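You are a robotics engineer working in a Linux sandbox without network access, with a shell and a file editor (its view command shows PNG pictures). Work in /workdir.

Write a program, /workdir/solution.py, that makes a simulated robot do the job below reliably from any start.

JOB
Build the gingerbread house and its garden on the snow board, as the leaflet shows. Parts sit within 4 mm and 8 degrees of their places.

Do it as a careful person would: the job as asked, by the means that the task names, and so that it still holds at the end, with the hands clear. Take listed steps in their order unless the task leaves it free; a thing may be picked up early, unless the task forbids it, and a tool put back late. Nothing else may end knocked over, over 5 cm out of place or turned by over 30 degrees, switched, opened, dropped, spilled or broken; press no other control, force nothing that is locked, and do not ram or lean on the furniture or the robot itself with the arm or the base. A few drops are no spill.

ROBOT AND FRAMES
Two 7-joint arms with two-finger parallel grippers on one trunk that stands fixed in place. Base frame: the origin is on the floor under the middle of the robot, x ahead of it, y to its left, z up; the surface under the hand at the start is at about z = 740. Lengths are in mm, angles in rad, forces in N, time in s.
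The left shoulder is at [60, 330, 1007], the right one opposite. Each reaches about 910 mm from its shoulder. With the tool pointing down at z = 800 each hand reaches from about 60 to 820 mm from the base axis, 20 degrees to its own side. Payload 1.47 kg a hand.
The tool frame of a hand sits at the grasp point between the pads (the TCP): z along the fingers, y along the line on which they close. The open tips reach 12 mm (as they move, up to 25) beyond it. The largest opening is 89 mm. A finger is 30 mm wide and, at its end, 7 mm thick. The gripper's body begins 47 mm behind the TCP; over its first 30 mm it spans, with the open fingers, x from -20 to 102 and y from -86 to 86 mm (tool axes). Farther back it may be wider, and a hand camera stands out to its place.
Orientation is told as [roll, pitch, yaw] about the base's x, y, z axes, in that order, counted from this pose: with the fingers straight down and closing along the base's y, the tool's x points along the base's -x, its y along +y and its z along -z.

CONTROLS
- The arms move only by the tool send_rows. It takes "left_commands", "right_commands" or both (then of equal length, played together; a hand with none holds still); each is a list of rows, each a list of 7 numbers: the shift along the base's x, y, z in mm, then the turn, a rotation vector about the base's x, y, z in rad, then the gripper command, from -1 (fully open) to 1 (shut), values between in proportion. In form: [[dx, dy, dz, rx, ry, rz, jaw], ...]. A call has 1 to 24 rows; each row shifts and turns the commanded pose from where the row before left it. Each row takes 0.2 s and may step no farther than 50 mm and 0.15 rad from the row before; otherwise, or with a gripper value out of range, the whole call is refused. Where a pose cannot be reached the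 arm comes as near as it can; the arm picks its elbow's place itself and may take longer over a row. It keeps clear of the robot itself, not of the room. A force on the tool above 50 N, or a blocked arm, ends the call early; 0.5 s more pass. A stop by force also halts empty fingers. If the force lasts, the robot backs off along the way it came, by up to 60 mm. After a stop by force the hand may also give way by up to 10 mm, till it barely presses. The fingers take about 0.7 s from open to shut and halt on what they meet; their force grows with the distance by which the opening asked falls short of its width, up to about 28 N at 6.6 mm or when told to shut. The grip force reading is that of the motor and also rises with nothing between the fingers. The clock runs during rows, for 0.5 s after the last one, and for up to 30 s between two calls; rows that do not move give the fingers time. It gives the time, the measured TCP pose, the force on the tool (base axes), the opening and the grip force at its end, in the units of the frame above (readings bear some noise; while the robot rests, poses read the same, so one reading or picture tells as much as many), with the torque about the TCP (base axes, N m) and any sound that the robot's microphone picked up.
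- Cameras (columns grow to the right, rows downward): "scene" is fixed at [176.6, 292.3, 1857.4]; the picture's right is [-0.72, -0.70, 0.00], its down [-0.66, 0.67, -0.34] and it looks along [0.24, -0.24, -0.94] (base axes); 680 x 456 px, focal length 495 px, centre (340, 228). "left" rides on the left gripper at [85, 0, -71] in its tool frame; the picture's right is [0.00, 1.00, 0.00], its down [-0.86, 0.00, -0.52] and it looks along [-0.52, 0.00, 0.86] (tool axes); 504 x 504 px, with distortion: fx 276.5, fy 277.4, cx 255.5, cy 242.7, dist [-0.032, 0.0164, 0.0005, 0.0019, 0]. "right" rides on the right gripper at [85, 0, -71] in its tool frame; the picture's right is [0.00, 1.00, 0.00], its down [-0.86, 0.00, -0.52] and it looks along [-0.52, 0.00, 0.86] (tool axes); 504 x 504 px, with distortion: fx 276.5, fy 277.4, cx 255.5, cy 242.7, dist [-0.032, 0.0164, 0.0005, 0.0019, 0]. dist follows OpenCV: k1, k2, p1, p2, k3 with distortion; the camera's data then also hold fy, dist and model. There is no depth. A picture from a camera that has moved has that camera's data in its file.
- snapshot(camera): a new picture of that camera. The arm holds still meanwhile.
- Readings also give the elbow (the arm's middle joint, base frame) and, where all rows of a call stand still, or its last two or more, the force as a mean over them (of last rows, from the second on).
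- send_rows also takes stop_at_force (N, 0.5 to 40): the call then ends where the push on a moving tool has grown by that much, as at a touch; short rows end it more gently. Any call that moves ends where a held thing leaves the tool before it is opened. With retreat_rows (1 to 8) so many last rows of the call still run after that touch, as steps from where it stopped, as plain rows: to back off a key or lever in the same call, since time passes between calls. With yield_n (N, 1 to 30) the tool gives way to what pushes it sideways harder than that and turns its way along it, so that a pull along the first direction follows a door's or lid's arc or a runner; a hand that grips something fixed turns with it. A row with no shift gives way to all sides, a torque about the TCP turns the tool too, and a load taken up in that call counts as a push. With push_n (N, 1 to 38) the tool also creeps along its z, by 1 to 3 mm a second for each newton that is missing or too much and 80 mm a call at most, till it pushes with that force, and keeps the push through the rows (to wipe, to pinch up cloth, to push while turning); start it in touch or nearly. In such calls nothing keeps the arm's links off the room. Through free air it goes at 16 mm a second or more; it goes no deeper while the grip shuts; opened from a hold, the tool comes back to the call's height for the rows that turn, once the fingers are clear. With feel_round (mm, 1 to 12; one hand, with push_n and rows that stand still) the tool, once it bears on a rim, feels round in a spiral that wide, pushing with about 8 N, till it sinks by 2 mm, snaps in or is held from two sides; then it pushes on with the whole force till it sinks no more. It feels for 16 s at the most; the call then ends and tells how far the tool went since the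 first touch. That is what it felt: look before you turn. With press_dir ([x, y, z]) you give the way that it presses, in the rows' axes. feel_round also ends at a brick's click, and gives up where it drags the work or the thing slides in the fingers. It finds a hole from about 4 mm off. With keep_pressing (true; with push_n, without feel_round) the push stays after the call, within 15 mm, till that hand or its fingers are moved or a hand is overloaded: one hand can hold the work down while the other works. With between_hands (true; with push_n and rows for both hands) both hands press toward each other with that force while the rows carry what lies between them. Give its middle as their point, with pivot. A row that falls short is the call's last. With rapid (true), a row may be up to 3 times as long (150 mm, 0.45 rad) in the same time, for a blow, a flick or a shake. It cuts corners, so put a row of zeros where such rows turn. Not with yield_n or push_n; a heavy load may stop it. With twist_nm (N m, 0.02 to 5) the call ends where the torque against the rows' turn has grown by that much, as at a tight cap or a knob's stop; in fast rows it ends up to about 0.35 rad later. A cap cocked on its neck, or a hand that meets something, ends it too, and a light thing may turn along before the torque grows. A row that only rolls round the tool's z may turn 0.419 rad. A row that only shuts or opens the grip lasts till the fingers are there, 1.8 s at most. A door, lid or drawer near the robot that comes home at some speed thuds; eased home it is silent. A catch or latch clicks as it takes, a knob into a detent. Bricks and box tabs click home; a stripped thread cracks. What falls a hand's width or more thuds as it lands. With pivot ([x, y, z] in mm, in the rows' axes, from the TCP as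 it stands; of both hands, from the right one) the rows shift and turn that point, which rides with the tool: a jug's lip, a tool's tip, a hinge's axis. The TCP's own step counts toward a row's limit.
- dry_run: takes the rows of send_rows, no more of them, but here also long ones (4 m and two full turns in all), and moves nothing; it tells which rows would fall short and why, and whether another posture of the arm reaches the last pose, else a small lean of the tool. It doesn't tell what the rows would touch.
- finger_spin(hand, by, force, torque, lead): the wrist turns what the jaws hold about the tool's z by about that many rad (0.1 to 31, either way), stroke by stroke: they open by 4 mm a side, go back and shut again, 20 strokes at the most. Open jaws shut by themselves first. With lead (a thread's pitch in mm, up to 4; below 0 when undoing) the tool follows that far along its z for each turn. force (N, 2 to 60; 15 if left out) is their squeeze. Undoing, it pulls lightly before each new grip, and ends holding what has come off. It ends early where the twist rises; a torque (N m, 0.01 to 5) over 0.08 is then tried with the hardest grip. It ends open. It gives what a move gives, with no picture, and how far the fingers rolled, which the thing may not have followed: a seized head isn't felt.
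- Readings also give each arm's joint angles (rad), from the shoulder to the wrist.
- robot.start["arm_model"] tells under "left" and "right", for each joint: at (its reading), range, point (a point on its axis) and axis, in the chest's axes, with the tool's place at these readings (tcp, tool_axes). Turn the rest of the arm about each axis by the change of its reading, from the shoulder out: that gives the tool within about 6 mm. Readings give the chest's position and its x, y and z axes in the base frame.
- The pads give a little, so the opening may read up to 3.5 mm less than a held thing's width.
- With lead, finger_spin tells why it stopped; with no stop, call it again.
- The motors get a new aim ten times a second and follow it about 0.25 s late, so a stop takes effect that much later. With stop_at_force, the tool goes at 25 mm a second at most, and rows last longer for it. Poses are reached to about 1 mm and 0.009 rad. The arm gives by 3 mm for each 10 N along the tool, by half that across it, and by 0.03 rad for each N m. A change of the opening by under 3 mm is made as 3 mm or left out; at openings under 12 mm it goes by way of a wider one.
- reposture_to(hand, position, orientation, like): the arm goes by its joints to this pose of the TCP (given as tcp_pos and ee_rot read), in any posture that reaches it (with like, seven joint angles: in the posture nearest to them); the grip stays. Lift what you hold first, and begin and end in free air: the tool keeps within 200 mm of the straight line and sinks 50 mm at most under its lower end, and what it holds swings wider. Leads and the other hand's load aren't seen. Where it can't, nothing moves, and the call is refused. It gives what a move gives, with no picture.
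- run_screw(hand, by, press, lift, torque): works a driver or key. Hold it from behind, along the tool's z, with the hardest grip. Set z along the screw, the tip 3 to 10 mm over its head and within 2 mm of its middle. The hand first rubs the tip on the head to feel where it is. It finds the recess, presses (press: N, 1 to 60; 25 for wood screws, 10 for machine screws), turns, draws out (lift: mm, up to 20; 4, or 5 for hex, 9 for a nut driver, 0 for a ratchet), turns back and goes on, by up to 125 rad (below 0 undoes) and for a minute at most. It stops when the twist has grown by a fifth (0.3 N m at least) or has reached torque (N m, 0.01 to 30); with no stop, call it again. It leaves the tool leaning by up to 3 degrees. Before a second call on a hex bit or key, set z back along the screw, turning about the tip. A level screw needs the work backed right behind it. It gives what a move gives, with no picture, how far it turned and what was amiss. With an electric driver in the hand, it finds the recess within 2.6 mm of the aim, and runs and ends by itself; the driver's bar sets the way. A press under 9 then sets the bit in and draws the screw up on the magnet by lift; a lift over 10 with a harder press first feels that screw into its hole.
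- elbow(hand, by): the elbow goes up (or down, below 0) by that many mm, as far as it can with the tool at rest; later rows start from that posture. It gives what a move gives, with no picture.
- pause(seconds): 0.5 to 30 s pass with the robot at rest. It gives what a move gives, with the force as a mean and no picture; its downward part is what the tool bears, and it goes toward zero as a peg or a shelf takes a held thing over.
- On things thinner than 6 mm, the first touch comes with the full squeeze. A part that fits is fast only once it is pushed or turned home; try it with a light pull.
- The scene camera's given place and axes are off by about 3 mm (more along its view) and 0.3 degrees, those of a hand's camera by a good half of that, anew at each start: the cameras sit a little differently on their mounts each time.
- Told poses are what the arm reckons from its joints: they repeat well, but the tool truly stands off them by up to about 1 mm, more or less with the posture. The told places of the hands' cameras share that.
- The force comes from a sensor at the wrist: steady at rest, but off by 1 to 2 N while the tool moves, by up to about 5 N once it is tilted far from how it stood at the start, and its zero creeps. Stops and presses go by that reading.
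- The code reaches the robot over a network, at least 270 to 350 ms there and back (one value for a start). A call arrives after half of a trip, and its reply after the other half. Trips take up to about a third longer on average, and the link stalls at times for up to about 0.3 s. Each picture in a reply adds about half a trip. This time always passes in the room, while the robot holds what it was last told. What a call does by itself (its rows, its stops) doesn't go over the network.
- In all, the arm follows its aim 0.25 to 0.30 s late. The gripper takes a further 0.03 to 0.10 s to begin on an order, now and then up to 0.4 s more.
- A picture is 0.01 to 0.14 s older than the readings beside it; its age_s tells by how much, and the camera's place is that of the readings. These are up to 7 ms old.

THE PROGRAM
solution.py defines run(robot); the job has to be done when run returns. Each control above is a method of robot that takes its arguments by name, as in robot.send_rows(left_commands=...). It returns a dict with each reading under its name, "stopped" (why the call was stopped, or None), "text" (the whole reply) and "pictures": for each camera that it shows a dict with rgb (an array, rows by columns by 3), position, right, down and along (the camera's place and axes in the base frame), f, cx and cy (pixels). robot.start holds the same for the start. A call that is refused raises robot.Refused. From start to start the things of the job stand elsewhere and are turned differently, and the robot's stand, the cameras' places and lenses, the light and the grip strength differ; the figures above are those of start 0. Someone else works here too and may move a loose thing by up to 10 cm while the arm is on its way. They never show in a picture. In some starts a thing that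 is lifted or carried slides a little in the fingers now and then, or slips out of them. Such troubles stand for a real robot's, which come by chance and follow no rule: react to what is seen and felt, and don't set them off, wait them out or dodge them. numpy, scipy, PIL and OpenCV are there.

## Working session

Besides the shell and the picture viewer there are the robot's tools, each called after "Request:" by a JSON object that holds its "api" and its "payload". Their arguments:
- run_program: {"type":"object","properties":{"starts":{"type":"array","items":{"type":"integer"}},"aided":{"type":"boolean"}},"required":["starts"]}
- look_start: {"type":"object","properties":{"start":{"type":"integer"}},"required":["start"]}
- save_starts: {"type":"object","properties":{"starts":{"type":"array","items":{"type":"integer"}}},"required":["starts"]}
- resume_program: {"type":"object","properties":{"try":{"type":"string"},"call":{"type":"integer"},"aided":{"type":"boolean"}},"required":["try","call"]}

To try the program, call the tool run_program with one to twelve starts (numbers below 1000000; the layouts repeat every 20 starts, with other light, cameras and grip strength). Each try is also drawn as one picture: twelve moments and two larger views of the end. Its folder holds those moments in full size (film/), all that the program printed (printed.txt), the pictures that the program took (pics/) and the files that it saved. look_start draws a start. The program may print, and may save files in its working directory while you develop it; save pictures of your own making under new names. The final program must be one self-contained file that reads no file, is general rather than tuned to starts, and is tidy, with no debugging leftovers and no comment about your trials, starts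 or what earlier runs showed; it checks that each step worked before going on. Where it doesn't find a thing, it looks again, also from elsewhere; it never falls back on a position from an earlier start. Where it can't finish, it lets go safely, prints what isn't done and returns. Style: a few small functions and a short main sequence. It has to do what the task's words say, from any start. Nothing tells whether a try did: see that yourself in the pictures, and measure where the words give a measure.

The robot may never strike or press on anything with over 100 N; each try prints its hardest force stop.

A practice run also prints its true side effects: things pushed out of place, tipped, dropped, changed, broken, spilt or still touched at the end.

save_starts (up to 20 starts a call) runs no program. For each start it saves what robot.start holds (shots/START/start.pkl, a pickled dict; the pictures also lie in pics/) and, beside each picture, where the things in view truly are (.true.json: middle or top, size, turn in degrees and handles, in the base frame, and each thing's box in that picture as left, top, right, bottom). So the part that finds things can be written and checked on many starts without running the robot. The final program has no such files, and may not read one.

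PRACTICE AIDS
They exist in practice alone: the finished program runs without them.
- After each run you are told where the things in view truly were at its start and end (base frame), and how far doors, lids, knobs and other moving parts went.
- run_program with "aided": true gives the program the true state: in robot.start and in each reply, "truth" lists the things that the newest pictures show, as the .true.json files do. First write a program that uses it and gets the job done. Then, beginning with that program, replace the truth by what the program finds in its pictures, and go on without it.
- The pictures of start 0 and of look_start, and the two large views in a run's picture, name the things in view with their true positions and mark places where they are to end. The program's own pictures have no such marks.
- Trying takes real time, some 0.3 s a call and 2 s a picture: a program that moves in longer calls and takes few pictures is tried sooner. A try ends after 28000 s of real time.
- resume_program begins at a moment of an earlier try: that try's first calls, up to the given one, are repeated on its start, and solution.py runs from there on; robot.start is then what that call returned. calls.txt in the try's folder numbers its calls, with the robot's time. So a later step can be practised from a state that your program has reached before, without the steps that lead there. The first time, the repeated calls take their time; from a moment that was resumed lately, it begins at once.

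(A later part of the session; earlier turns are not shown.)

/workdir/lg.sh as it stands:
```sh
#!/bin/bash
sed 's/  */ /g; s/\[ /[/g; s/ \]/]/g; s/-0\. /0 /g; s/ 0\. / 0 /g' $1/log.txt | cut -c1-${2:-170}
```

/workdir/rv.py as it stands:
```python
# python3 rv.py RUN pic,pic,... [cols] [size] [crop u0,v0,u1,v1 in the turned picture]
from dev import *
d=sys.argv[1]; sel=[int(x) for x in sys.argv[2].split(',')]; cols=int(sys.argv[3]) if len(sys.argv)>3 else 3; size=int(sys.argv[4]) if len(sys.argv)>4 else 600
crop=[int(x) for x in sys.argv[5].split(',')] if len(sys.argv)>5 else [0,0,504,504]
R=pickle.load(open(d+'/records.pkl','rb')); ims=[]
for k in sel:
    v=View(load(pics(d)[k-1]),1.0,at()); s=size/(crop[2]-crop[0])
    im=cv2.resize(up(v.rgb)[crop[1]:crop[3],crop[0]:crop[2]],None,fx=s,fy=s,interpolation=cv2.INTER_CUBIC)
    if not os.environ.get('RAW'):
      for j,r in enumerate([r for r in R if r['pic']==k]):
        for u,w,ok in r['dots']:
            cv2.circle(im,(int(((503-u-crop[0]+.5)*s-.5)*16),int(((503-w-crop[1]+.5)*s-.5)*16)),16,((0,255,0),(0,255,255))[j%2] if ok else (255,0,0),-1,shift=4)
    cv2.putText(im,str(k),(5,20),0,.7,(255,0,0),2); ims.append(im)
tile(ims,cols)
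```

```bash
cd /workdir; ./lg.sh runs/021_start113 | sed -n '1,12p;/== candy/,$p' | head -40; grep "candy" runs/021_start113/log2.txt | cut -c1-170; echo; ./lg.sh runs/021_start116 | sed -n '/== door/,$p' | head -120
```

```text
[22.5 c14 p2] found snow board [472.1 9.6 758.7 0 0.4 -87.9] 0.82 
[22.5 c14 p2] found wall rack [535.4 278.9 757.7 0 0 -74.8] 0.53 
[22.5 c14 p2] found garden rack [533.5 -305.1 757.9 0 0 -88.5] 0.42 
[22.5 c14 p2] found leaflet [742.4 -142.6 740.2 0 -0.1 -72.9] 0.52 
[22.5 c14 p2] found roof panel [352.3 301.1 740.1 0 0 -91.3] 0.70 true: [1.1 0.8 -0.1] yaw 0 tilt 0/0
[22.5 c14 p2] found roof panel [349.9 -329.6 740.1 0.1 0 -111.7] 0.70 true: [0 1.1 -0.1] yaw -0 tilt 0/0
[22.5 c14 p2] found candy stick [625.5 26.7 758. 0 0 94.4] 0.45 true: -
[22.5 c14 p2] found red lollipop [297.1 -142. 750.6 0 78.2 93.4] 0.86 true: [-0.8 -0.9 0.3] yaw 88 tilt 78/78
[22.5 c14 p2] found yellow lollipop [328.7 -27.9 750.5 0 78.2 -71.] 0.86 true: [-0.5 1. 2.] yaw 88 tilt 78/78
[22.5 c14 p2] layout 13 {}
[22.5 c14 p2] == gable
[22.5 c14 p2] plan gable: left cost 0.19 grip 5 goal [0. 68. -12. 0 0. 0.]
[479.2 c239 p30] == candy stick
[479.2 c239 p30] FAIL no grip reaches both its place and its goal true: -
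[489.8 c241 p30] == candy stick
[489.8 c241 p30] FAIL no grip reaches both its place and its goal true: -
[489.8 c241 p30] == candy stick
[489.8 c241 p30] FAIL no grip reaches both its place and its goal true: -
[489.8 c241 p30] == candy stick
[489.8 c241 p30] FAIL no grip reaches both its place and its goal true: -
[489.8 c241 p30] == candy stick
[489.8 c241 p30] FAIL no grip reaches both its place and its goal true: -
[489.8 c241 p30] == candy stick
[489.8 c241 p30] FAIL no grip reaches both its place and its goal true: -
[489.8 c241 p30] == candy stick
[489.8 c241 p30] FAIL no grip reaches both its place and its goal true: -
[489.8 c241 p30] == candy stick
[489.8 c241 p30] FAIL no grip reaches both its place and its goal true: -
[489.8 c241 p30] GIVE UP candy stick
[524.2 c244 p31] END [('snow board', [472.0, 8.0, 750.0], -88.0, 0), ('gable wall', [452.0, 7.0, 815.0], -88.0, 0), ('gable wall', [542.0, 10.0, 815.0], -88.0, 0), ('lowe
[  22.5 c14 p2]    find candy stick [625.5  26.7 758.   -0.   -0.   94.4] like [0.73 0.74] shares [0.82 0.83] -> 0.45 true: -
[  22.5 c14 p2]    find candy stick [625.5  26.6 757.9   0.    0.  -85.6] like [0.68 0.68] shares [0.81 0.82] -> 0.38 true: -
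[  22.5 c14 p2]    find candy stick [628.3  -8.8 758.    0.    0.  -85.4] like [0.59 0.6 ] shares [0.67 0.63] -> 0.23 true: -
[  22.5 c14 p2]    find candy stick [641.9 -35.  758.    0.    0.  -30.5] like [0.41 0.44] shares [0.3  0.28] -> 0.05 true: -
[  22.5 c14 p2]    find candy stick [ 625.5   26.7  758.    -0.    -0.  -175.6] like [0.32 0.29] shares [0.11 0.1 ] -> 0.01 true: -
[  22.5 c14 p2]    find candy stick [626.7  26.4 757.9   0.   -0.  -84.8] like [0.69 0.68] shares [0.82 0.82] -> 0.39 true: -
[  22.5 c14 p2]    find candy stick [625.5  26.7 758.   -0.   -0.    4.4] like [0.27 0.27] shares [0.12 0.1 ] -> 0.01 true: -

[277.8 c137 p18] == door
[277.8 c137 p18] plan door: right cost 1.24 grip 0 goal [0. -35. -12. 0 0. 180.]
[291.6 c144 p19] fit garden rack d [-1.9 0 0.1 0.1 0 -0.2] share 0.84 n 404 
[291.6 c144 p19] fit door d [0 -0.1 -0.1 0.2 0 0.] share 0.85 n 76 true: [-0.2 -0.8 0.3] yaw 0 tilt 0/0
[301.4 c149 p19] grip 0.8 width 31.5 force 12.3
[303.9 c151 p19] grip 1.5 width 31.5 force 16.4
[316.6 c157 p20] fit snow board d [1. -1.2 0.2 0 -0.3 0.1] share 1.00 n 889 
[316.6 c157 p20] hand door pinch 15.9 width 31.5 true: [0.1 0.5 1.1] yaw 0 tilt 11/11
[329.9 c161 p20] touch (0, -8) at [-0.4 -8. -0.7] F [0. 0.3 1.6]
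[331.4 c163 p21] fit snow board d [-0.3 0.3 0 0 0. 0.1] share 0.89 n 690 
[331.4 c163 p21] gauge [0.2 -8.4 -0.7] true: [0.1 0.5 0.8] yaw 0 tilt 11/11
[331.4 c163 p21] foot [0. -12. 0.] 0.46
[331.4 c163 p21] FAIL transfer it hangs askew in the fingers 15.8 31.5
[344.5 c169 p22] fit garden rack d [0. -0.3 -0.2 0 0. 0.] share 0.76 n 270 
[344.5 c169 p22] hand door pinch 16.7 width 31.5 true: [0. -3.2 2.3] yaw 3 tilt 18/11
[358.7 c173 p22] touch (0, -8) at [-0.3 -8.6 -2.5] F [-0.7 0.3 0.6]
[360.1 c175 p23] fit garden rack d [0.2 -0.3 0.1 0 0 -0.2] share 0.75 n 167 
[360.1 c175 p23] gauge [-0.4 -8.6 -2.6] true: [0.4 -2.9 2.3] yaw 3 tilt 19/11
[360.1 c175 p23] foot [0 2.8 0.] 0.17
[365.4 c177 p23] touch [0. 0.] at [0.1 0 -0.1] F [-0.3 0.8 0.3]
[369.8 c179 p23] touch [0. -1.] at [-0.8 -1.1 0.1] F [-0.7 0.8 0.6]
[374.1 c181 p23] touch [0. 1.] at [-0.1 1.1 -0.1] F [-0.7 0.6 0.7]
[378.4 c183 p23] touch [0. -2.] at [0. -1.7 -0.1] F [-0.7 0.6 0.6]
[382.8 c185 p23] touch [0. 2.] at [0.3 2.3 0.1] F [-0.6 0.7 0.]
[387.1 c187 p23] touch [0. 0.25] at [-0.1 0.3 -0.1] F [-0.5 0.7 0.3]
[391.5 c189 p23] touch [0. -0.5] at [0. -0.9 0.2] F [-0.4 0.7 0.1]
[395.8 c191 p23] touch [0. -2.5] at [0.3 -2.6 -0.1] F [-0.4 0.9 0.2]
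[400.6 c195 p24] fit garden rack d [-0.2 0.2 -0.2 0 -0.1 0.2] share 0.73 n 275 
[400.6 c195 p24] hand door pinch 16.5 width 31.5 true: [-0.8 -3.4 -0.3] yaw 3 tilt 18/11
[413.0 c199 p24] touch (0, -8) at [0.4 -8.3 0.3] F [-0.8 0.7 0.7]
[414.3 c201 p25] fit garden rack d [0.2 0 0.1 0.1 0.1 -0.2] share 0.81 n 170 
[414.3 c201 p25] gauge [0.3 -8.5 0.1] true: [-0.1 -2.9 -0.2] yaw 4 tilt 18/10
[414.3 c201 p25] foot [0 3. 0.] 0.15
[419.6 c203 p25] touch [0. 1.25] at [0 1.6 0.1] F [-0.8 0.8 0.4]
[424.0 c205 p25] touch [0. 0.] at [-0.2 -0.1 -0.2] F [-0.6 0.5 0.]
[428.3 c207 p25] touch [0. 0.75] at [0.5 0.6 0.3] F [-0.7 0.5 0.5]
[432.7 c209 p25] touch [0. -1.75] at [-0.2 -1.8 -0.1] F [-0.5 0.9 0.2]
[437.1 c211 p25] touch [0. 2.75] at [0.2 2.6 -0.3] F [-0.6 0.5 0.3]
[441.5 c213 p25] touch [0. -0.75] at [0 0 0.2] F [-0.4 0.8 0.4]
[445.9 c215 p25] touch [0. -1.] at [-0.1 -1.5 -0.2] F [-0.5 0.9 0.]
[450.2 c217 p25] touch [0. -3.] at [-0.1 -3. 0.] F [-0.4 0.6 0.3]
[455.2 c221 p26] fit garden rack d [-0.3 -0.1 -0.1 0 -0.1 0.1] share 0.75 n 277 
[455.2 c221 p26] hand door pinch 16.0 width 31.5 true: [-0.9 -3.4 -0.3] yaw 4 tilt 18/10
[467.5 c225 p26] touch (0, -8) at [0. -8. 0.4] F [-0.4 0.8 0.5]
[468.9 c227 p27] fit garden rack d [0.2 -0.1 0.2 0 0. -0.1] share 0.74 n 175 
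[468.9 c227 p27] gauge [-0.2 -8.2 0.3] true: [-0.4 -3.2 -0.4] yaw 4 tilt 19/11
[468.9 c227 p27] foot [0 1.6 0.] 0.18
[474.2 c229 p27] touch [0. 1.25] at [0.4 1.8 -0.2] F [-0.1 0.8 0.1]
[478.6 c231 p27] touch [0. -0.75] at [0.1 -0.7 0.] F [-0.3 0.7 0.4]
[483.0 c233 p27] touch [0. 0.75] at [-0.1 0.9 -0.] F [-0.8 0.8 0.8]
[487.3 c235 p27] touch [0. 3.25] at [0 3.4 -0.] F [-0.8 0.9 0.3]
[492.0 c237 p27] touch [0. -2.25] at [-0.2 -2.4 0.1] F [-0.5 1. 0.]
[496.3 c239 p27] touch [0. -3.75] at [-0.3 -3.9 -0.1] F [-0.5 1. 0.4]
[500.7 c241 p27] touch [0. -0.25] at [-0.5 -0.3 -0.] F [-0.1 1.1 0.]
[505.0 c243 p27] touch [0. 2.5] at [-0.1 2.8 0.3] F [-0.4 0.9 0.5]
[510.0 c247 p28] fit garden rack d [0 0.2 0.1 0 -0.1 0.2] share 0.72 n 277 
[510.0 c247 p28] hand door pinch 15.7 width 31.5 true: [-0.9 -2.8 -0.5] yaw 4 tilt 18/10
[522.8 c251 p28] touch (0, -8) at [0.3 -8.2 -0.3] F [-0.6 0.4 0.5]
[524.2 c253 p29] fit garden rack d [0.2 -0.1 -0.3 0 0.1 -0.1] share 0.84 n 170 
[524.2 c253 p29] gauge [0.2 -8.3 -0.1] true: [-0.9 -3.1 0.3] yaw 3 tilt 19/11
[524.2 c253 p29] foot [0 0.4 0.] 0.21
[529.5 c255 p29] touch [0. 1.] at [0 1.1 -0.1] F [-0.9 0.4 0.5]
[533.9 c257 p29] touch [0. -1.25] at [0.2 -1.9 0.] F [-0.8 0.9 0.5]
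[538.2 c259 p29] touch [0. -0.75] at [0. -0.4 -0.1] F [-0.5 0.7 0.2]
[542.6 c261 p29] touch [0. 2.] at [0 2. 0.1] F [-0.9 0.5 0.5]
[546.8 c263 p29] touch [0. -1.25] at [0.2 -1.4 0.1] F [-0.3 0.6 0.1]
[551.2 c265 p29] touch [0. 0.5] at [0.1 -0.1 -0.1] F [-0.7 0.7 0.4]
[555.6 c267 p29] touch [0. -3.] at [0.3 -3.4 0.1] F [-0.2 0.6 0.2]
[560.1 c269 p29] touch [0. 4.] at [0.1 3.8 -0.] F [-0.3 0.7 0.1]
[561.9 c270 p29] FAIL it does not go in true: [-3.4 -15.1 -13.8] yaw 4 tilt 19/11
[569.2 c273 p29] == door
[587.8 c284 p31] fit door d [0. 0 0 0 0 -0.] share 0.00 n 0 true: [232.1 164.5 -16.8] yaw 12 tilt 90/0
[587.8 c284 p31] fit door d [0. 0 0 0 0 -0.] share 0.00 n 0 true: [232.1 164.5 -16.8] yaw 12 tilt 90/0
[587.8 c284 p31] fit door d [-1.4 -0.2 0.4 0.1 -1.5 0.1] share 0.62 n 72 true: [0.2 5.6 -16.] yaw -1 tilt 90/1
[587.8 c284 p31] fit door d [-0.6 0.2 -0.5 -0.3 -0.8 0.1] share 0.61 n 85 true: [1. 5.3 -15.5] yaw -1 tilt 90/2
[587.8 c284 p31] == door
[587.8 c284 p31] plan door: right cost 1.80 grip 0 goal [0. -35. -12. 0 0. 180.]
[595.9 c289 p32] fit garden rack d [0 0.1 0.2 0 -0.1 0.1] share 0.61 n 407 
[595.9 c289 p32] fit garden rack d [0 0 0.2 0 -0.1 0.1] share 0.61 n 407 
[595.9 c289 p32] fit door d [0.3 0 -0.1 5.8 0 0.] share 0.29 n 76 true: [0.7 6.8 -16.2] yaw -1 tilt 90/6
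[595.9 c289 p32] FAIL it is not in its place true: [5.6 18. -29.2] yaw -82 tilt 90/90
[601.6 c291 p32] == door
[620.3 c302 p34] fit door d [0. 0 0 0 0 -0.] share 0.00 n 0 true: [232.1 164.5 -16.8] yaw 12 tilt 90/0
[620.3 c302 p34] fit door d [0. 0 0 0 0 -0.] share 0.00 n 0 true: [232.1 164.5 -16.8] yaw 12 tilt 90/0
[620.3 c302 p34] fit door d [-1.3 0.5 0.6 -0.6 0.4 -0.4] share 0.66 n 70 true: [-0.3 4.8 -16.3] yaw -0 tilt 90/1
[620.3 c302 p34] fit door d [-0.9 -0.1 0.2 0.3 -1.4 0.7] share 0.49 n 67 true: [1. 5. -16.5] yaw -1 tilt 90/1
[620.3 c302 p34] == door
[620.3 c302 p34] plan door: right cost 1.89 grip 0 goal [0. -35. -12. 0 0. 180.]
[628.2 c307 p35] fit garden rack d [-0.1 0.2 0 0. 0 -0.1] share 0.62 n 402 
[628.2 c307 p35] fit garden rack d [-0.1 0.2 0 0. 0 -0.1] share 0.62 n 402 
[628.2 c307 p35] fit door d [-0.4 0 0 6.1 -0.1 -0.] share 0.32 n 76 true: [0.2 6. -16.8] yaw -0 tilt 90/6
[628.2 c307 p35] FAIL it is not in its place true: [4.3 18. -30.9] yaw -82 tilt 90/90
[633.9 c309 p35] == door
[652.6 c320 p37] fit door d [0. 0 0 0 0 -0.] share 0.00 n 0 true: [232.1 164.5 -16.8] yaw 12 tilt 90/0
[652.6 c320 p37] fit door d [0. 0 0 0 0 -0.] share 0.00 n 0 true: [232.1 164.5 -16.8] yaw 12 tilt 90/0
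[652.6 c320 p37] fit door d [-1.3 -0.1 0.7 -0.2 0.4 -0.7] share 0.70 n 77 true: [-0.3 5.1 -16.4] yaw 0 tilt 90/0
[652.6 c320 p37] fit door d [-0.8 0.4 -0.4 -0.1 -2.1 0.2] share 0.61 n 71 true: [1.1 4.6 -16.] yaw -0 tilt 90/2
[652.6 c320 p37] == door
[652.6 c320 p37] plan door: right cost 1.91 grip 2 goal [0. -35. -12. 0 0. 0.]
[661.9 c325 p38] fit garden rack d [0.2 0.3 0.3 -0.1 0 0.1] share 0.64 n 656 
[661.9 c325 p38] fit garden rack d [0.2 0.3 0.3 -0.1 0 0.1] share 0.64 n 656 
[661.9 c325 p38] fit door d [0.6 -0.1 0 -5.3 0.1 -0.] share 0.26 n 67 true: [0.2 3.4 -16.] yaw -0 tilt 90/6
[661.9 c325 p38] FAIL it is not in its place true: [4.6 18. -29.3] yaw -82 tilt 90/90
[667.5 c327 p38] == door
[686.5 c338 p40] fit door d [0. 0 0 0 0 -0.] share 0.00 n 0 true: [232.1 164.5 -16.8] yaw 12 tilt 90/0
[686.5 c338 p40] fit door d [0. 0 0 0 0 -0.] share 0.00 n 0 true: [232.1 164.5 -16.8] yaw 12 tilt 90/0
[686.5 c338 p40] fit door d [-0.4 0 0 -0.5 -1. 0.4] share 0.46 n 71 true: [-1. 4.9 -15.9] yaw -1 tilt 90/1
[686.5 c338 p40] fit door d [-2.4 0.1 -0.3 -0.3 -2.3 0.8] share 0.65 n 68 true: [1.4 4.8 -15.7] yaw -1 tilt 90/2
[686.5 c338 p40] GIVE UP door
[691.0 c341 p41] END [('snow board', [385.0, 15.0, 750.0], -94.0, 0), ('gable wall', [365.0, 16.0, 816.0], -94.0, 0), ('gable wall', [455.0, 10.0, 816.0], -94.0, 0), ('ch
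```

```bash
cd /workdir; python3 rv.py runs/021_start116 21,23 2 700 152,152,352,352; cp tmp/a.png tmp/b.png; grep -h "foot" runs/021_start1{09,10,12,13,15,18,19}/log.txt | awk '{$1=$2=$3="";print}' | tr '\n' ';' | sed 's/  */ /g'
```

```text
 p21] foot [-0. 0.8 0. ] 0.96; p53] foot [-0. -0.4 -0. ] 0.87; p57] foot [-0. -1. -0.] 0.91; foot [2. 0.6 0. ] 0.71; foot [7. 0.2 0. ] 0.67; foot [0. 0. 0.] 0.38; p21] foot [-0. -1.8 0. ] 0.56; p56] foot [ 0. -0.6 0. ] 0.94; foot [ 0. -0.2 0. ] 0.76; foot [-2. 0.6 0. ] 0.63; foot [ 1.4 0.6 -0. ] 0.57; p21] foot [ 0. -1. 0.] 0.56; p53] foot [-0. -0.2 -0. ] 0.98; p57] foot [ 0. -0.8 0. ] 0.94; foot [ 0.6 -0.8 -0. ] 0.63; foot [ 0.2 -0.4 -0. ] 0.41; p21] foot [-0. -0.6 0. ] 0.50; p21] foot [0. 0. 0.] 0.44; p53] foot [-0. -1.4 -0. ] 0.94; p57] foot [-0. -1.4 0. ] 0.94; foot [ 0.6 -0. -0. ] 0.48; foot [-2.4 0.6 -0. ] 0.33; foot [ 1.4 -0.4 0. ] 0.35; p21] foot [ 0. 0.6 -0. ] 0.31; p23] foot [-0. -0.6 0. ] 0.37; p25] foot [-0. -0.2 0. ] 0.42; p57] foot [-0. -0.4 0. ] 0.99; foot [-0. -0.8 0. ] 0.99; foot [-0.6 -0. 0. ] 0.53; foot [-0.6 -0.6 0. ] 0.38; p21] foot [-0. -0.8 0. ] 0.60; p56] foot [-0. -0.4 0. ] 0.88; p58] foot [-0. -1. 0.] 0.84; foot [-0. -1.2 0. ] 0.88; foot [-0. -1. -0.] 0.94; foot [-0.4 0.2 -0. ] 0.62; foot [-1.2 -0.4 0. ] 0.44;
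```

View /workdir/tmp/b.png

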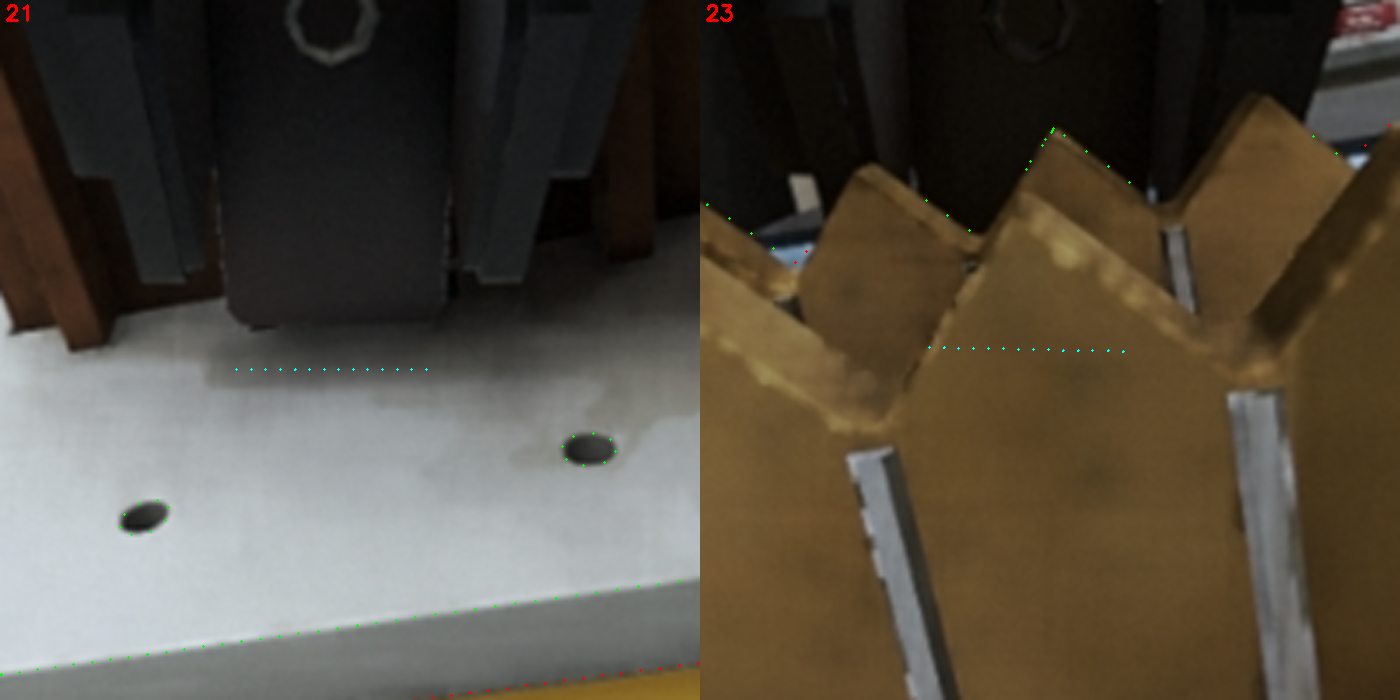

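```bash
cd /workdir; ./lg.sh runs/021_start103 | sed -n '/== gable/,$p' | head -32;  echo; ./lg.sh runs/021_start107 | sed -n '/== door/,$p' | grep -vE "touch|fit (snow|garden)" | uniq -f3 | head -70
```

```text
[23.3 c14 p2] == gable
[23.3 c14 p2] plan gable: left cost 0.23 grip 0 goal [0. 68. -12. 0 0. 180.]
[51.3 c20 p3] fit wall rack d [-2.7 -1.1 -0.1 -0.1 0 -0.8] share 0.79 n 750 
[51.3 c20 p3] fit gable d [0.4 -0.1 0.1 -0.2 0.1 0.] share 0.77 n 151 true: [-0.1 1.1 0.3] yaw 0 tilt 0/0
[61.0 c25 p3] grip 0.8 width 6.9 force 12.5
[63.6 c27 p3] grip 1.5 width 6.3 force 27.7
[70.8 c30 p3] STOP send_rows test drop in row 8 of 24
[70.8 c30 p3] FAIL transfer test drop in row 8 of 24 22.8 0.0
[70.8 c30 p3] FAIL test drop in row 8 of 24 true: [-51.6 -52.3 -170.7] yaw 34 tilt 0/1
[70.8 c30 p3] == gable
[89.9 c41 p5] fit gable d [-1.1 1.5 -0.3 4.5 0.2 -0.6] share 0.58 n 147 true: [-216.1 130.3 3.3] yaw -64 tilt 0/4
[89.9 c41 p5] fit gable d [0.4 0 0. 0 0.1 -0.1] share 0.04 n 161 true: [-216.9 129.8 2.9] yaw -64 tilt 0/4
[89.9 c41 p5] == gable
[89.9 c41 p5] plan gable: left cost 0.12 grip 0 goal [0. -22. -12. 0 0. 180.]
[99.2 c46 p6] fit wall rack d [-0.1 0.1 -0.3 -0.2 -0.1 0.] share 0.80 n 652 
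[99.2 c46 p6] fit gable d [0.2 0 0 -0.1 0 0.] share 0.76 n 150 true: [0.9 0.2 0.7] yaw 0 tilt 0/0
[108.8 c51 p6] grip 0.8 width 6.9 force 11.9
[111.4 c53 p6] grip 1.5 width 6.3 force 27.5
[122.9 c59 p7] fit snow board d [0. 2.9 0.2 0.3 0.1 -0.] share 0.98 n 731 
[122.9 c59 p7] hand gable pinch 27.7 width 6.3 true: [-0.6 0.8 1.7] yaw 0 tilt 3/3
[135.6 c63 p7] touch (0, -8) at [0.1 -7.6 -0.5] F [0.2 -0.2 -0.1]
[137.0 c65 p8] fit snow board d [-0.1 -0.3 0.3 0 0. 0.] share 0.99 n 675 
[137.0 c65 p8] gauge [0.3 -7.3 -0.6] true: [-0.1 0.1 1.8] yaw 0 tilt 3/3
[142.6 c67 p8] touch [0. 0.] at [0.1 0.9 -0.2] F [0. 0.5 0.1]
[149.2 c69 p8] touch [0. -0.25] at [-0.1 -0.5 -4.9] F [0.2 0 -1.3]
[152.0 c70 p8] slide [3.4 -0.7 -5.2] F [-0.8 1.7 -0.7]
[154.1 c71 p8] upright [-0.3 0.3 6.6 0.1 0.1 -0.1] F [0.4 1.9 -0.6]
[156.0 c72 p8] push [-0.5 0.2 0 0. 0.2 -0.1] F [0.7 0.7 -1.]
[162.3 c77 p9] fit snow board d [0.3 0.2 0 0.1 0 -0.] share 1.00 n 711 
[162.3 c77 p9] fit gable d [-1.4 -0.6 2. -0.1 -0.7 -0.] share 0.98 n 299 true: [2.1 1. -0.8] yaw -0 tilt 0/1
[162.3 c77 p9] == side wall
[162.3 c77 p9] FAIL no grip reaches both its place and its goal true: [1. 0.8 0.7] yaw 0 tilt 0/0

[24.7 c14 p2] == door
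[24.7 c14 p2] plan door: right cost 0.60 grip 0 goal [0. -35. -12. 0 0. 0.]
[52.2 c21 p3] fit door d [0.1 -0.1 -0.1 0.1 -0.1 0.] share 0.83 n 76 true: [0 0.1 0.3] yaw 0 tilt 0/0
[61.8 c26 p3] grip 0.8 width 31.5 force 18.5
[68.7 c29 p3] STOP send_rows test drop in row 7 of 18
[68.7 c29 p3] FAIL transfer test drop in row 7 of 18 0.1 26.9
[68.7 c29 p3] FAIL test drop in row 7 of 18 true: [133.6 10.8 -235.7] yaw -0 tilt 0/5
[68.7 c29 p3] == door
[87.4 c40 p5] fit door d [-0.1 0.5 0.4 -1.2 -0.2 0.2] share 0.27 n 59 true: [280.1 22. -3.3] yaw -4 tilt 90/1
[87.4 c40 p5] fit door d [-0.6 0.6 0 -0.6 -0.6 0.3] share 0.23 n 31 true: [280.7 21.9 -5.] yaw -5 tilt 90/1
[87.4 c40 p5] fit door d [0.1 0.2 0.2 -0.3 0.2 0.1] share 0.27 n 62 true: [47.8 -2.1 -2.9] yaw -3 tilt 90/0
[87.4 c40 p5] fit door d [-0.4 -1. -0.5 0.3 -0.5 -3.4] share 0.90 n 67 true: [48.6 2.3 -2.7] yaw 1 tilt 90/1
[87.4 c40 p5] == door
[87.4 c40 p5] plan door: left cost 0.97 grip 3 goal [0. -35. -12. 0 0. 180.]
[103.0 c48 p6] fit door d [0.1 0 0 -5.9 0 0.] share 0.24 n 73 true: [48.6 -0.5 -2.8] yaw 1 tilt 90/6
[103.0 c48 p6] FAIL it is not in its place true: [-0.9 31. 18.8] yaw 87 tilt 90/90
[108.8 c50 p6] == door
[135.8 c64 p8] fit door d [0. 0 0 0 0 0.] share 0.00 n 0 true: [279.8 24.2 -2.5] yaw -4 tilt 90/0
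[135.8 c64 p8] fit door d [0 0.3 0 -0.2 -0.1 0.1] share 0.24 n 84 true: [48.1 -2.2 -3.] yaw -3 tilt 90/0
[135.8 c64 p8] fit door d [-0.6 -0.2 -0.1 0.1 -0.5 0.4] share 0.35 n 65 true: [48.9 -1.8 -3.3] yaw -3 tilt 90/1
[135.8 c64 p8] found door [437.1 -249.8 771.4 92.5 -33. -19.4] 0.18 true: [1.5 3.3 -2.4] yaw -74 tilt 90/92
[135.8 c64 p8] == door
[135.8 c64 p8] plan door: left cost 0.87 grip 2 goal [460. 440. 743. 90. 0 -135.]
[155.1 c72 p9] fit door d [2.2 -0.9 -2.1 0 0.4 0.] share 0.30 n 60 true: [-0.9 4.2 -0.3] yaw -74 tilt 90/92
[155.1 c72 p9] found door [425.2 -303.9 776.4 168.4 -85.9 78.5] 0.14 true: [-0.4 -8.3 -3.1] yaw 8 tilt 90/94
[189.6 c88 p11] found door [428.1 -291.7 773.3 -12.7 -80.9 -73.5] 0.32 true: [-1.7 0.9 -14.4] yaw -19 tilt 90/81
[189.6 c88 p11] FAIL no grip reaches both its place and its goal true: [-1.7 0.9 -14.4] yaw -19 tilt 90/81
[189.6 c88 p11] == door
[189.6 c88 p11] FAIL no grip reaches both its place and its goal true: [-1.7 0.9 -14.4] yaw -19 tilt 90/81
[189.6 c88 p11] == door
[189.6 c88 p11] FAIL no grip reaches both its place and its goal true: [-1.7 0.9 -14.4] yaw -19 tilt 90/81
[189.6 c88 p11] == door
[189.6 c88 p11] FAIL no grip reaches both its place and its goal true: [-1.7 0.9 -14.4] yaw -19 tilt 90/81
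[189.6 c88 p11] GIVE UP door
[189.6 c88 p11] == lower tree
[189.6 c88 p11] plan lower tree: right cost 0.39 grip 5 goal [-113. -22. -12. 0 0. 180.]
[207.6 c96 p12] fit lower tree d [-0.2 -0.1 0 0 0 -0.] share 0.76 n 61 true: [-1.5 0.6 -0.4] yaw 0 tilt 0/0
[217.3 c101 p12] grip 0.8 width 5.5 force 25.0
[224.5 c104 p12] STOP send_rows test drop in row 9 of 24
[224.5 c104 p12] FAIL transfer test drop in row 9 of 24 0.0 2.1
[224.5 c104 p12] FAIL test drop in row 9 of 24 true: [71.8 -44.8 -241.3] yaw -34 tilt 0/1
[224.5 c104 p12] == lower tree
[245.1 c115 p14] fit lower tree d [0. 0 0. 0 0 0.] share 0.00 n 0 true: [364.2 -14.1 -13.] yaw 51 tilt 90/0
[245.1 c115 p14] fit lower tree d [-0.2 -0.1 -0.2 0.1 -0.3 -0.] share 0.05 n 59 true: [-0.5 40.7 -0.2] yaw 0 tilt 0/0
[245.1 c115 p14] fit lower tree d [0.1 1.1 -0.4 -1.5 0.1 -0.6] share 0.16 n 70 true: [-1.4 38.8 1.1] yaw 1 tilt 0/2
[245.1 c115 p14] found lower tree [382.9 -270.3 762.1 84.4 8.2 140.8] 0.68 true: [-0.5 -4. 1.6] yaw 1 tilt 90/84
[245.1 c115 p14] == lower tree
[245.1 c115 p14] FAIL no grip reaches both its place and its goal true: [-0.5 -4. 1.6] yaw 1 tilt 90/84
[245.1 c115 p14] == lower tree
[245.1 c115 p14] FAIL no grip reaches both its place and its goal true: [-0.5 -4. 1.6] yaw 1 tilt 90/84
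[245.1 c115 p14] == lower tree
[245.1 c115 p14] FAIL no grip reaches both its place and its goal true: [-0.5 -4. 1.6] yaw 1 tilt 90/84
[245.1 c115 p14] == lower tree
[245.1 c115 p14] FAIL no grip reaches both its place and its goal true: [-0.5 -4. 1.6] yaw 1 tilt 90/84
[245.1 c115 p14] == lower tree
[245.1 c115 p14] FAIL no grip reaches both its place and its goal true: [-0.5 -4. 1.6] yaw 1 tilt 90/84
[245.1 c115 p14] == lower tree
[245.1 c115 p14] FAIL no grip reaches both its place and its goal true: [-0.5 -4. 1.6] yaw 1 tilt 90/84
[245.1 c115 p14] GIVE UP lower tree
[245.1 c115 p14] == lower tree
[245.1 c115 p14] plan lower tree: right cost 0.27 grip 5 goal [113. -22. -12. 0 0. 180.]
[270.6 c121 p15] fit lower tree d [0.4 0 -0.1 0 0.1 -0.] share 0.64 n 59 true: [-0.4 0.4 -0.3] yaw 0 tilt 0/0
[280.1 c126 p15] grip 0.8 width 5.5 force 24.7
[293.7 c132 p16] hand lower tree pinch 16.0 width 5.5 true: [0.3 -0.9 -12.4] yaw -0 tilt 8/8
[300.3 c137 p17] gauge [0.1 -8.4 12.6] true: [0.2 0.2 -12.5] yaw -0 tilt 7/8
[310.6 c140 p17] slide [5.1 0.3 -4.2] F [0. 0.6 0.1]
[312.9 c141 p17] upright [-2.2 -0.2 7.6 -0.1 -0.4 -0.1] F [0. -0.1 -0.1]
[315.1 c142 p17] push [-2.6 -0.6 0.5 -0.1 -0.4 -0.1] F [0.3 -0.2 0.5]
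[321.2 c147 p18] fit lower tree d [-0.3 -0.2 0.7 0.1 -0.7 -0.5] share 0.78 n 125 true: [0.1 -0.2 0.7] yaw 0 tilt 0/0
[321.2 c147 p18] == fence
```

```bash
cd /workdir; ./lg.sh runs/021_start102 150 | sed -n '/== upper/,$p' | grep -vE "touch|fit (snow|garden)|grip 0|grip 1.5|hand " | awk 'NR<=95'
```

```text
[107.5 c49 p6] == upper tree
[118.1 c55 p7] fit upper tree d [-0.1 -0.1 0 0 0 0.] share 0.63 n 69 true: [1.2 0 0.5] yaw -0 tilt 0/0
[136.9 c63 p7] STOP send_rows test drop in row 20 of 24
[136.9 c63 p7] FAIL transfer test drop in row 20 of 24 0.0 2.1
[136.9 c63 p7] FAIL test drop in row 20 of 24 true: [6.4 382.5 -225.6] yaw 63 tilt 0/1
[136.9 c63 p7] == upper tree
[156.3 c75 p9] fit upper tree d [0.3 0.2 0.3 -0.4 0.6 0.] share 0.02 n 52 true: [53.1 -154.8 -1.6] yaw 28 tilt 0/1
[156.3 c75 p9] fit upper tree d [0.2 0 -0.2 0.1 0.3 0.] share 0.03 n 58 true: [53.3 -154.3 0.] yaw 28 tilt 0/0
[156.3 c75 p9] fit upper tree d [0. -0.1 0 0.1 0 0.] share 0.07 n 9 true: [1. 40.4 0.5] yaw -0 tilt 0/0
[156.3 c75 p9] fit upper tree d [0. 0 0. 0 0. -0.] share 0.00 n 0 true: [1. 40.3 0.6] yaw -0 tilt 0/0
[156.3 c75 p9] found upper tree [438.1 8.8 761.1 -0.8 0.4 25.3] 0.41 true: [0.2 0.7 -1.1] yaw 1 tilt 0/1
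[156.3 c75 p9] == upper tree
[156.3 c75 p9] plan upper tree: left cost 0.21 grip 5 goal [-113. -22. 1. 0 0. 90.]
[167.1 c80 p10] fit upper tree d [0.6 0.5 0.5 0.4 -0.7 0.9] share 0.96 n 140 true: [-0.1 0.5 -1.7] yaw -0 tilt 0/0
[198.8 c97 p12] aim [0. 0.] at [-0.2 0.2 0.6] true: [-0.2 0.1 9.3] yaw -0 tilt 0/0
[204.1 c98 p12] push [1.2 -0.4 2.3 -0.2 0.1 0.] F [0.2 -0.5 0.6]
[205.5 c99 p12] push [1.6 -0.5 2. -0.2 0.1 0.1] F [-0.4 -0.7 1.6]
[211.6 c104 p13] fit upper tree d [-0.1 -0.3 0.3 0.3 -0.3 -0.1] share 0.97 n 39 true: [2. -0.4 0.7] yaw 0 tilt 0/0
[211.6 c104 p13] == fence
[225.0 c111 p14] fit fence d [0 0 0.1 0.1 0 -0.] share 0.89 n 48 true: [0.1 -0.3 0.3] yaw -0 tilt 0/0
[256.6 c127 p16] gauge [-0.3 -7.7 0.1] true: [0.4 -0.5 0.8] yaw -0 tilt 6/5
[256.6 c127 p16] foot [0. -1. -0.] 0.82
[275.3 c134 p16] slide [3.9 -1.3 -4.3] F [0.4 1. 0.3]
[277.0 c135 p16] upright [0.8 -1.4 7.7 0.1 -0.1 0.1] F [0.4 1.5 -0.2]
[279.1 c136 p16] push [0.9 -1. 0.5 0.1 -0.1 0.1] F [0.6 0.3 0.6]
[285.1 c141 p17] fit fence d [0.7 0.3 0.2 0.5 -0.2 0.2] share 0.94 n 70 true: [0.1 -0.5 0.4] yaw -0 tilt 0/1
[285.1 c141 p17] == red lollipop
[285.1 c141 p17] plan red lollipop: left cost 1.13 grip 1 goal [-27. -80. 32. 0 0. -90.]
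[301.6 c148 p18] fit red lollipop d [-0.4 -0.7 -1.2 -0.8 0 0.2] share 0.83 n 193 true: [-0.6 0.8 0.4] yaw 87 tilt 78/78
[316.2 c157 p18] grip 2.2 width 21.2 force 12.7
[324.2 c160 p18] STOP send_rows test drop in row 13 of 24
[324.2 c160 p18] FAIL transfer test drop in row 13 of 24 0.0 16.3
[324.2 c160 p18] FAIL test drop in row 13 of 24 true: [156.2 49.5 -213.4] yaw -89 tilt 78/24
[324.2 c160 p18] == red lollipop
[343.1 c171 p20] fit red lollipop d [0.2 0.6 0.4 0 -0.3 0.] share 0.07 n 154 true: [145.6 -196.1 -27.5] yaw 3 tilt 79/0
[343.1 c171 p20] fit red lollipop d [0.3 -0.4 -0.3 -0.6 0.1 -0.] share 0.27 n 149 true: [146. -194.5 -27.7] yaw 3 tilt 79/0
[343.1 c171 p20] found red lollipop [144.6 -54.2 750.6 0 78.2 12.1] 0.06 true: [-0.6 -0.7 1.2] yaw 79 tilt 79/78
[381.7 c188 p22] found red lollipop [859. -529.9 750.5 0 78.2 158.2] 0.10 true: [176.8 -167.4 850.1] yaw -67 tilt 79/78
[409.7 c202 p24] found red lollipop [859. -534.5 750.5 0 78.2 113.3] 0.13 true: [151. 481. 726.7] yaw -22 tilt 79/78
[438.8 c217 p26] found red lollipop [590.5 439.6 750.6 0 78.2 130.5] 0.00 true: [-13.6 673.4 -61.2] yaw -40 tilt 79/78
[438.8 c217 p26] FAIL it is not to be seen true: [-32.6 -126.7 -151.1] yaw -89 tilt 79/78
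[438.8 c217 p26] == red lollipop
[454.5 c227 p28] fit red lollipop d [-0.1 0.6 0.4 0 0 0.] share 0.06 n 144 true: [146.2 -196.1 -26.8] yaw 3 tilt 79/0
[454.5 c227 p28] fit red lollipop d [0.4 -0.5 -0.3 -0.7 0.2 -0.1] share 0.28 n 148 true: [146.3 -194.1 -27.8] yaw 3 tilt 79/1
[454.5 c227 p28] found red lollipop [286.4 297.6 758.2 0 76.9 86.7] 0.05 true: [-72.7 136. -340.2] yaw 4 tilt 79/77
[485.3 c242 p30] found red lollipop [868.3 -530. 750.6 0 78.2 150.3] 0.10 true: [181.7 -43.9 872.6] yaw -59 tilt 79/78
[512.5 c256 p32] found red lollipop [859.7 -535.9 750.5 0 78.2 110.8] 0.09 true: [146.8 512.6 706.8] yaw -20 tilt 79/78
[540.3 c270 p34] found red lollipop [603.2 447.2 750.6 0 78.2 98.7] 0.00 true: [-84.9 544.5 -402.3] yaw -8 tilt 79/78
[540.3 c270 p34] FAIL it is not to be seen true: [-32.6 -126.7 -151.1] yaw -89 tilt 79/78
[540.3 c270 p34] == red lollipop
[556.0 c280 p36] fit red lollipop d [0.1 0.8 0.6 -0.1 -0.1 0.] share 0.09 n 161 true: [145.9 -196.3 -27.3] yaw 3 tilt 79/0
[556.0 c280 p36] fit red lollipop d [0.3 -0.1 -0.2 -0.2 0 -0.1] share 0.22 n 147 true: [146.1 -195. -26.7] yaw 3 tilt 79/0
[556.0 c280 p36] found red lollipop [282.9 298.2 759.5 0 78.2 91.3] 0.05 true: [-60.9 161.2 -330.8] yaw -0 tilt 79/78
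[587.2 c295 p38] found red lollipop [872.4 -532.8 750.6 0 78.2 149.3] 0.08 true: [182.4 -29.4 878.2] yaw -58 tilt 79/78
[614.5 c309 p40] found red lollipop [859. -536.5 750.5 0 78.2 113.8] 0.07 true: [152.3 473.6 732.7] yaw -23 tilt 79/78
[642.0 c323 p42] found red lollipop [579.6 431.8 750.6 0 78.2 45.2] 0.00 true: [-133.2 -25.9 -634.3] yaw 46 tilt 79/78
[642.0 c323 p42] FAIL it is not to be seen true: [-32.6 -126.7 -151.1] yaw -89 tilt 79/78
[642.0 c323 p42] == red lollipop
[657.3 c333 p44] fit red lollipop d [0.2 0.5 0.4 0 -0.4 -0.] share 0.11 n 157 true: [145.6 -196. -27.5] yaw 3 tilt 79/0
[657.3 c333 p44] fit red lollipop d [0.1 -0.5 -0.2 -0.6 0.1 -0.1] share 0.24 n 147 true: [146.4 -194.3 -27.8] yaw 3 tilt 79/0
[657.3 c333 p44] found red lollipop [291.2 305.7 765.7 0 65.6 73.] 0.04 true: [-147. 47.9 -350.5] yaw 18 tilt 79/66
[688.1 c348 p46] found red lollipop [872.8 -531.3 750.6 0 78.2 147.5] 0.08 true: [182.7 0.3 878.1] yaw -56 tilt 79/78
[713.8 c362 p48] found red lollipop [860.1 -536.2 750.5 0 78.2 114.4] 0.12 true: [153.3 467.3 737.6] yaw -23 tilt 79/78
[740.6 c376 p50] found red lollipop [688.1 -619.5 749.7 -180. 73.6 -149.1] 0.03 true: [55.5 768.3 -165.9] yaw 60 tilt 79/106
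[740.6 c376 p50] FAIL it is not to be seen true: [-32.6 -126.7 -151.1] yaw -89 tilt 79/78
[740.6 c376 p50] == red lollipop
[756.1 c386 p52] fit red lollipop d [0.1 0.7 0.5 0 -0.2 0.] share 0.06 n 155 true: [145.8 -196.2 -27.5] yaw 3 tilt 79/0
[756.1 c386 p52] fit red lollipop d [0.6 -0.6 -0.5 -0.4 0.1 -0.] share 0.25 n 146 true: [145.6 -194.5 -27.] yaw 3 tilt 79/0
[756.1 c386 p52] found red lollipop [292.8 301.1 768.1 0 79.1 -60.6] 0.06 true: [63.7 -317.9 241.8] yaw -28 tilt 79/79
[787.3 c401 p54] found red lollipop [862.2 -531. 750.5 0 78.2 155.1] 0.14 true: [178.9 -120.3 861.1] yaw -64 tilt 79/78
[812.8 c415 p56] found red lollipop [857.4 -536.6 750.5 0 78.2 119.4] 0.10 true: [160.9 398.7 773.7] yaw -28 tilt 79/78
[839.3 c429 p58] found red lollipop [282.8 288.2 789.1 0 14.4 64.2] 0.04 true: [-356.2 -13.2 -117.2] yaw 27 tilt 79/14
[839.3 c429 p58] FAIL it is not to be seen true: [-32.6 -126.7 -151.1] yaw -89 tilt 79/78
[839.3 c429 p58] == red lollipop
[854.6 c439 p60] fit red lollipop d [0.3 0.8 0.6 0 -0.3 -0.] share 0.17 n 157 true: [145.5 -196.3 -27.6] yaw 3 tilt 79/0
[854.6 c439 p60] fit red lollipop d [0 0 0 -0.1 0 0.1] share 0.30 n 145 true: [145.8 -195.6 -26.5] yaw 3 tilt 79/0
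[854.6 c439 p60] found red lollipop [281.7 293.9 764.7 0 69.9 90.2] 0.05 true: [-105.2 153.3 -319.] yaw 1 tilt 79/70
[885.4 c454 p62] found red lollipop [871.8 -533.5 750.6 0 78.2 150.4] 0.09 true: [182.6 -46.4 877.3] yaw -59 tilt 79/78
[910.7 c468 p64] found red lollipop [858.4 -530.9 750.5 0 78.2 165.2] 0.10 true: [171.1 -271.8 823.4] yaw -74 tilt 79/78
[936.9 c482 p66] found red lollipop [575.1 430.6 750.6 0 78.2 48.6] 0.00 true: [-132.6 10.6 -630.9] yaw 42 tilt 79/78
[936.9 c482 p66] FAIL it is not to be seen true: [-32.6 -126.7 -151.1] yaw -89 tilt 79/78
[936.9 c482 p66] == red lollipop
[952.2 c492 p68] fit red lollipop d [0.1 0.6 0.4 0 -0.3 0.] share 0.11 n 153 true: [145.7 -196.2 -27.4] yaw 3 tilt 79/0
[952.2 c492 p68] fit red lollipop d [0 -0.3 0 -0.6 0.1 -0.] share 0.21 n 143 true: [146.3 -194.7 -27.8] yaw 3 tilt 79/0
[952.2 c492 p68] found red lollipop [291.2 295.5 763.9 0 79.5 47.2] 0.04 true: [-51.3 -122. -349.1] yaw 44 tilt 79/80
[982.7 c507 p70] found red lollipop [859.4 -530.9 750.5 0 78.2 158.3] 0.10 true: [177. -169.9 850.5] yaw -67 tilt 79/78
[1008.0 c521 p72] found red lollipop [858.3 -538.1 750.5 0 78.2 117.] 0.10 true: [157.8 430.8 758.5] yaw -26 tilt 79/78
[1034.2 c535 p74] found red lollipop [688.3 -615. 749.7 -180. 74.1 -151.3] 0.03 true: [62.4 756.7 -196.8] yaw 62 tilt 79/106
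[1034.2 c535 p74] FAIL it is not to be seen true: [-32.6 -126.7 -151.1] yaw -89 tilt 79/78
[1034.2 c535 p74] GIVE UP red lollipop
[1034.2 c535 p74] == yellow lollipop
[1053.3 c543 p75] fit yellow lollipop d [-0.6 0.4 -3. -1. 0 0.2] share 0.75 n 191 true: [-0.6 1.2 1.4] yaw 87 tilt 78/78
[1067.6 c552 p75] grip 2.2 width 21.2 force 13.2
[1095.6 c564 p77] gauge [-1.4 -11.5 -1.9] true: [-0.3 0.3 2.] yaw 79 tilt 0/0
[1095.6 c564 p77] foot [-0.2 -0.2 0.] 0.67
```

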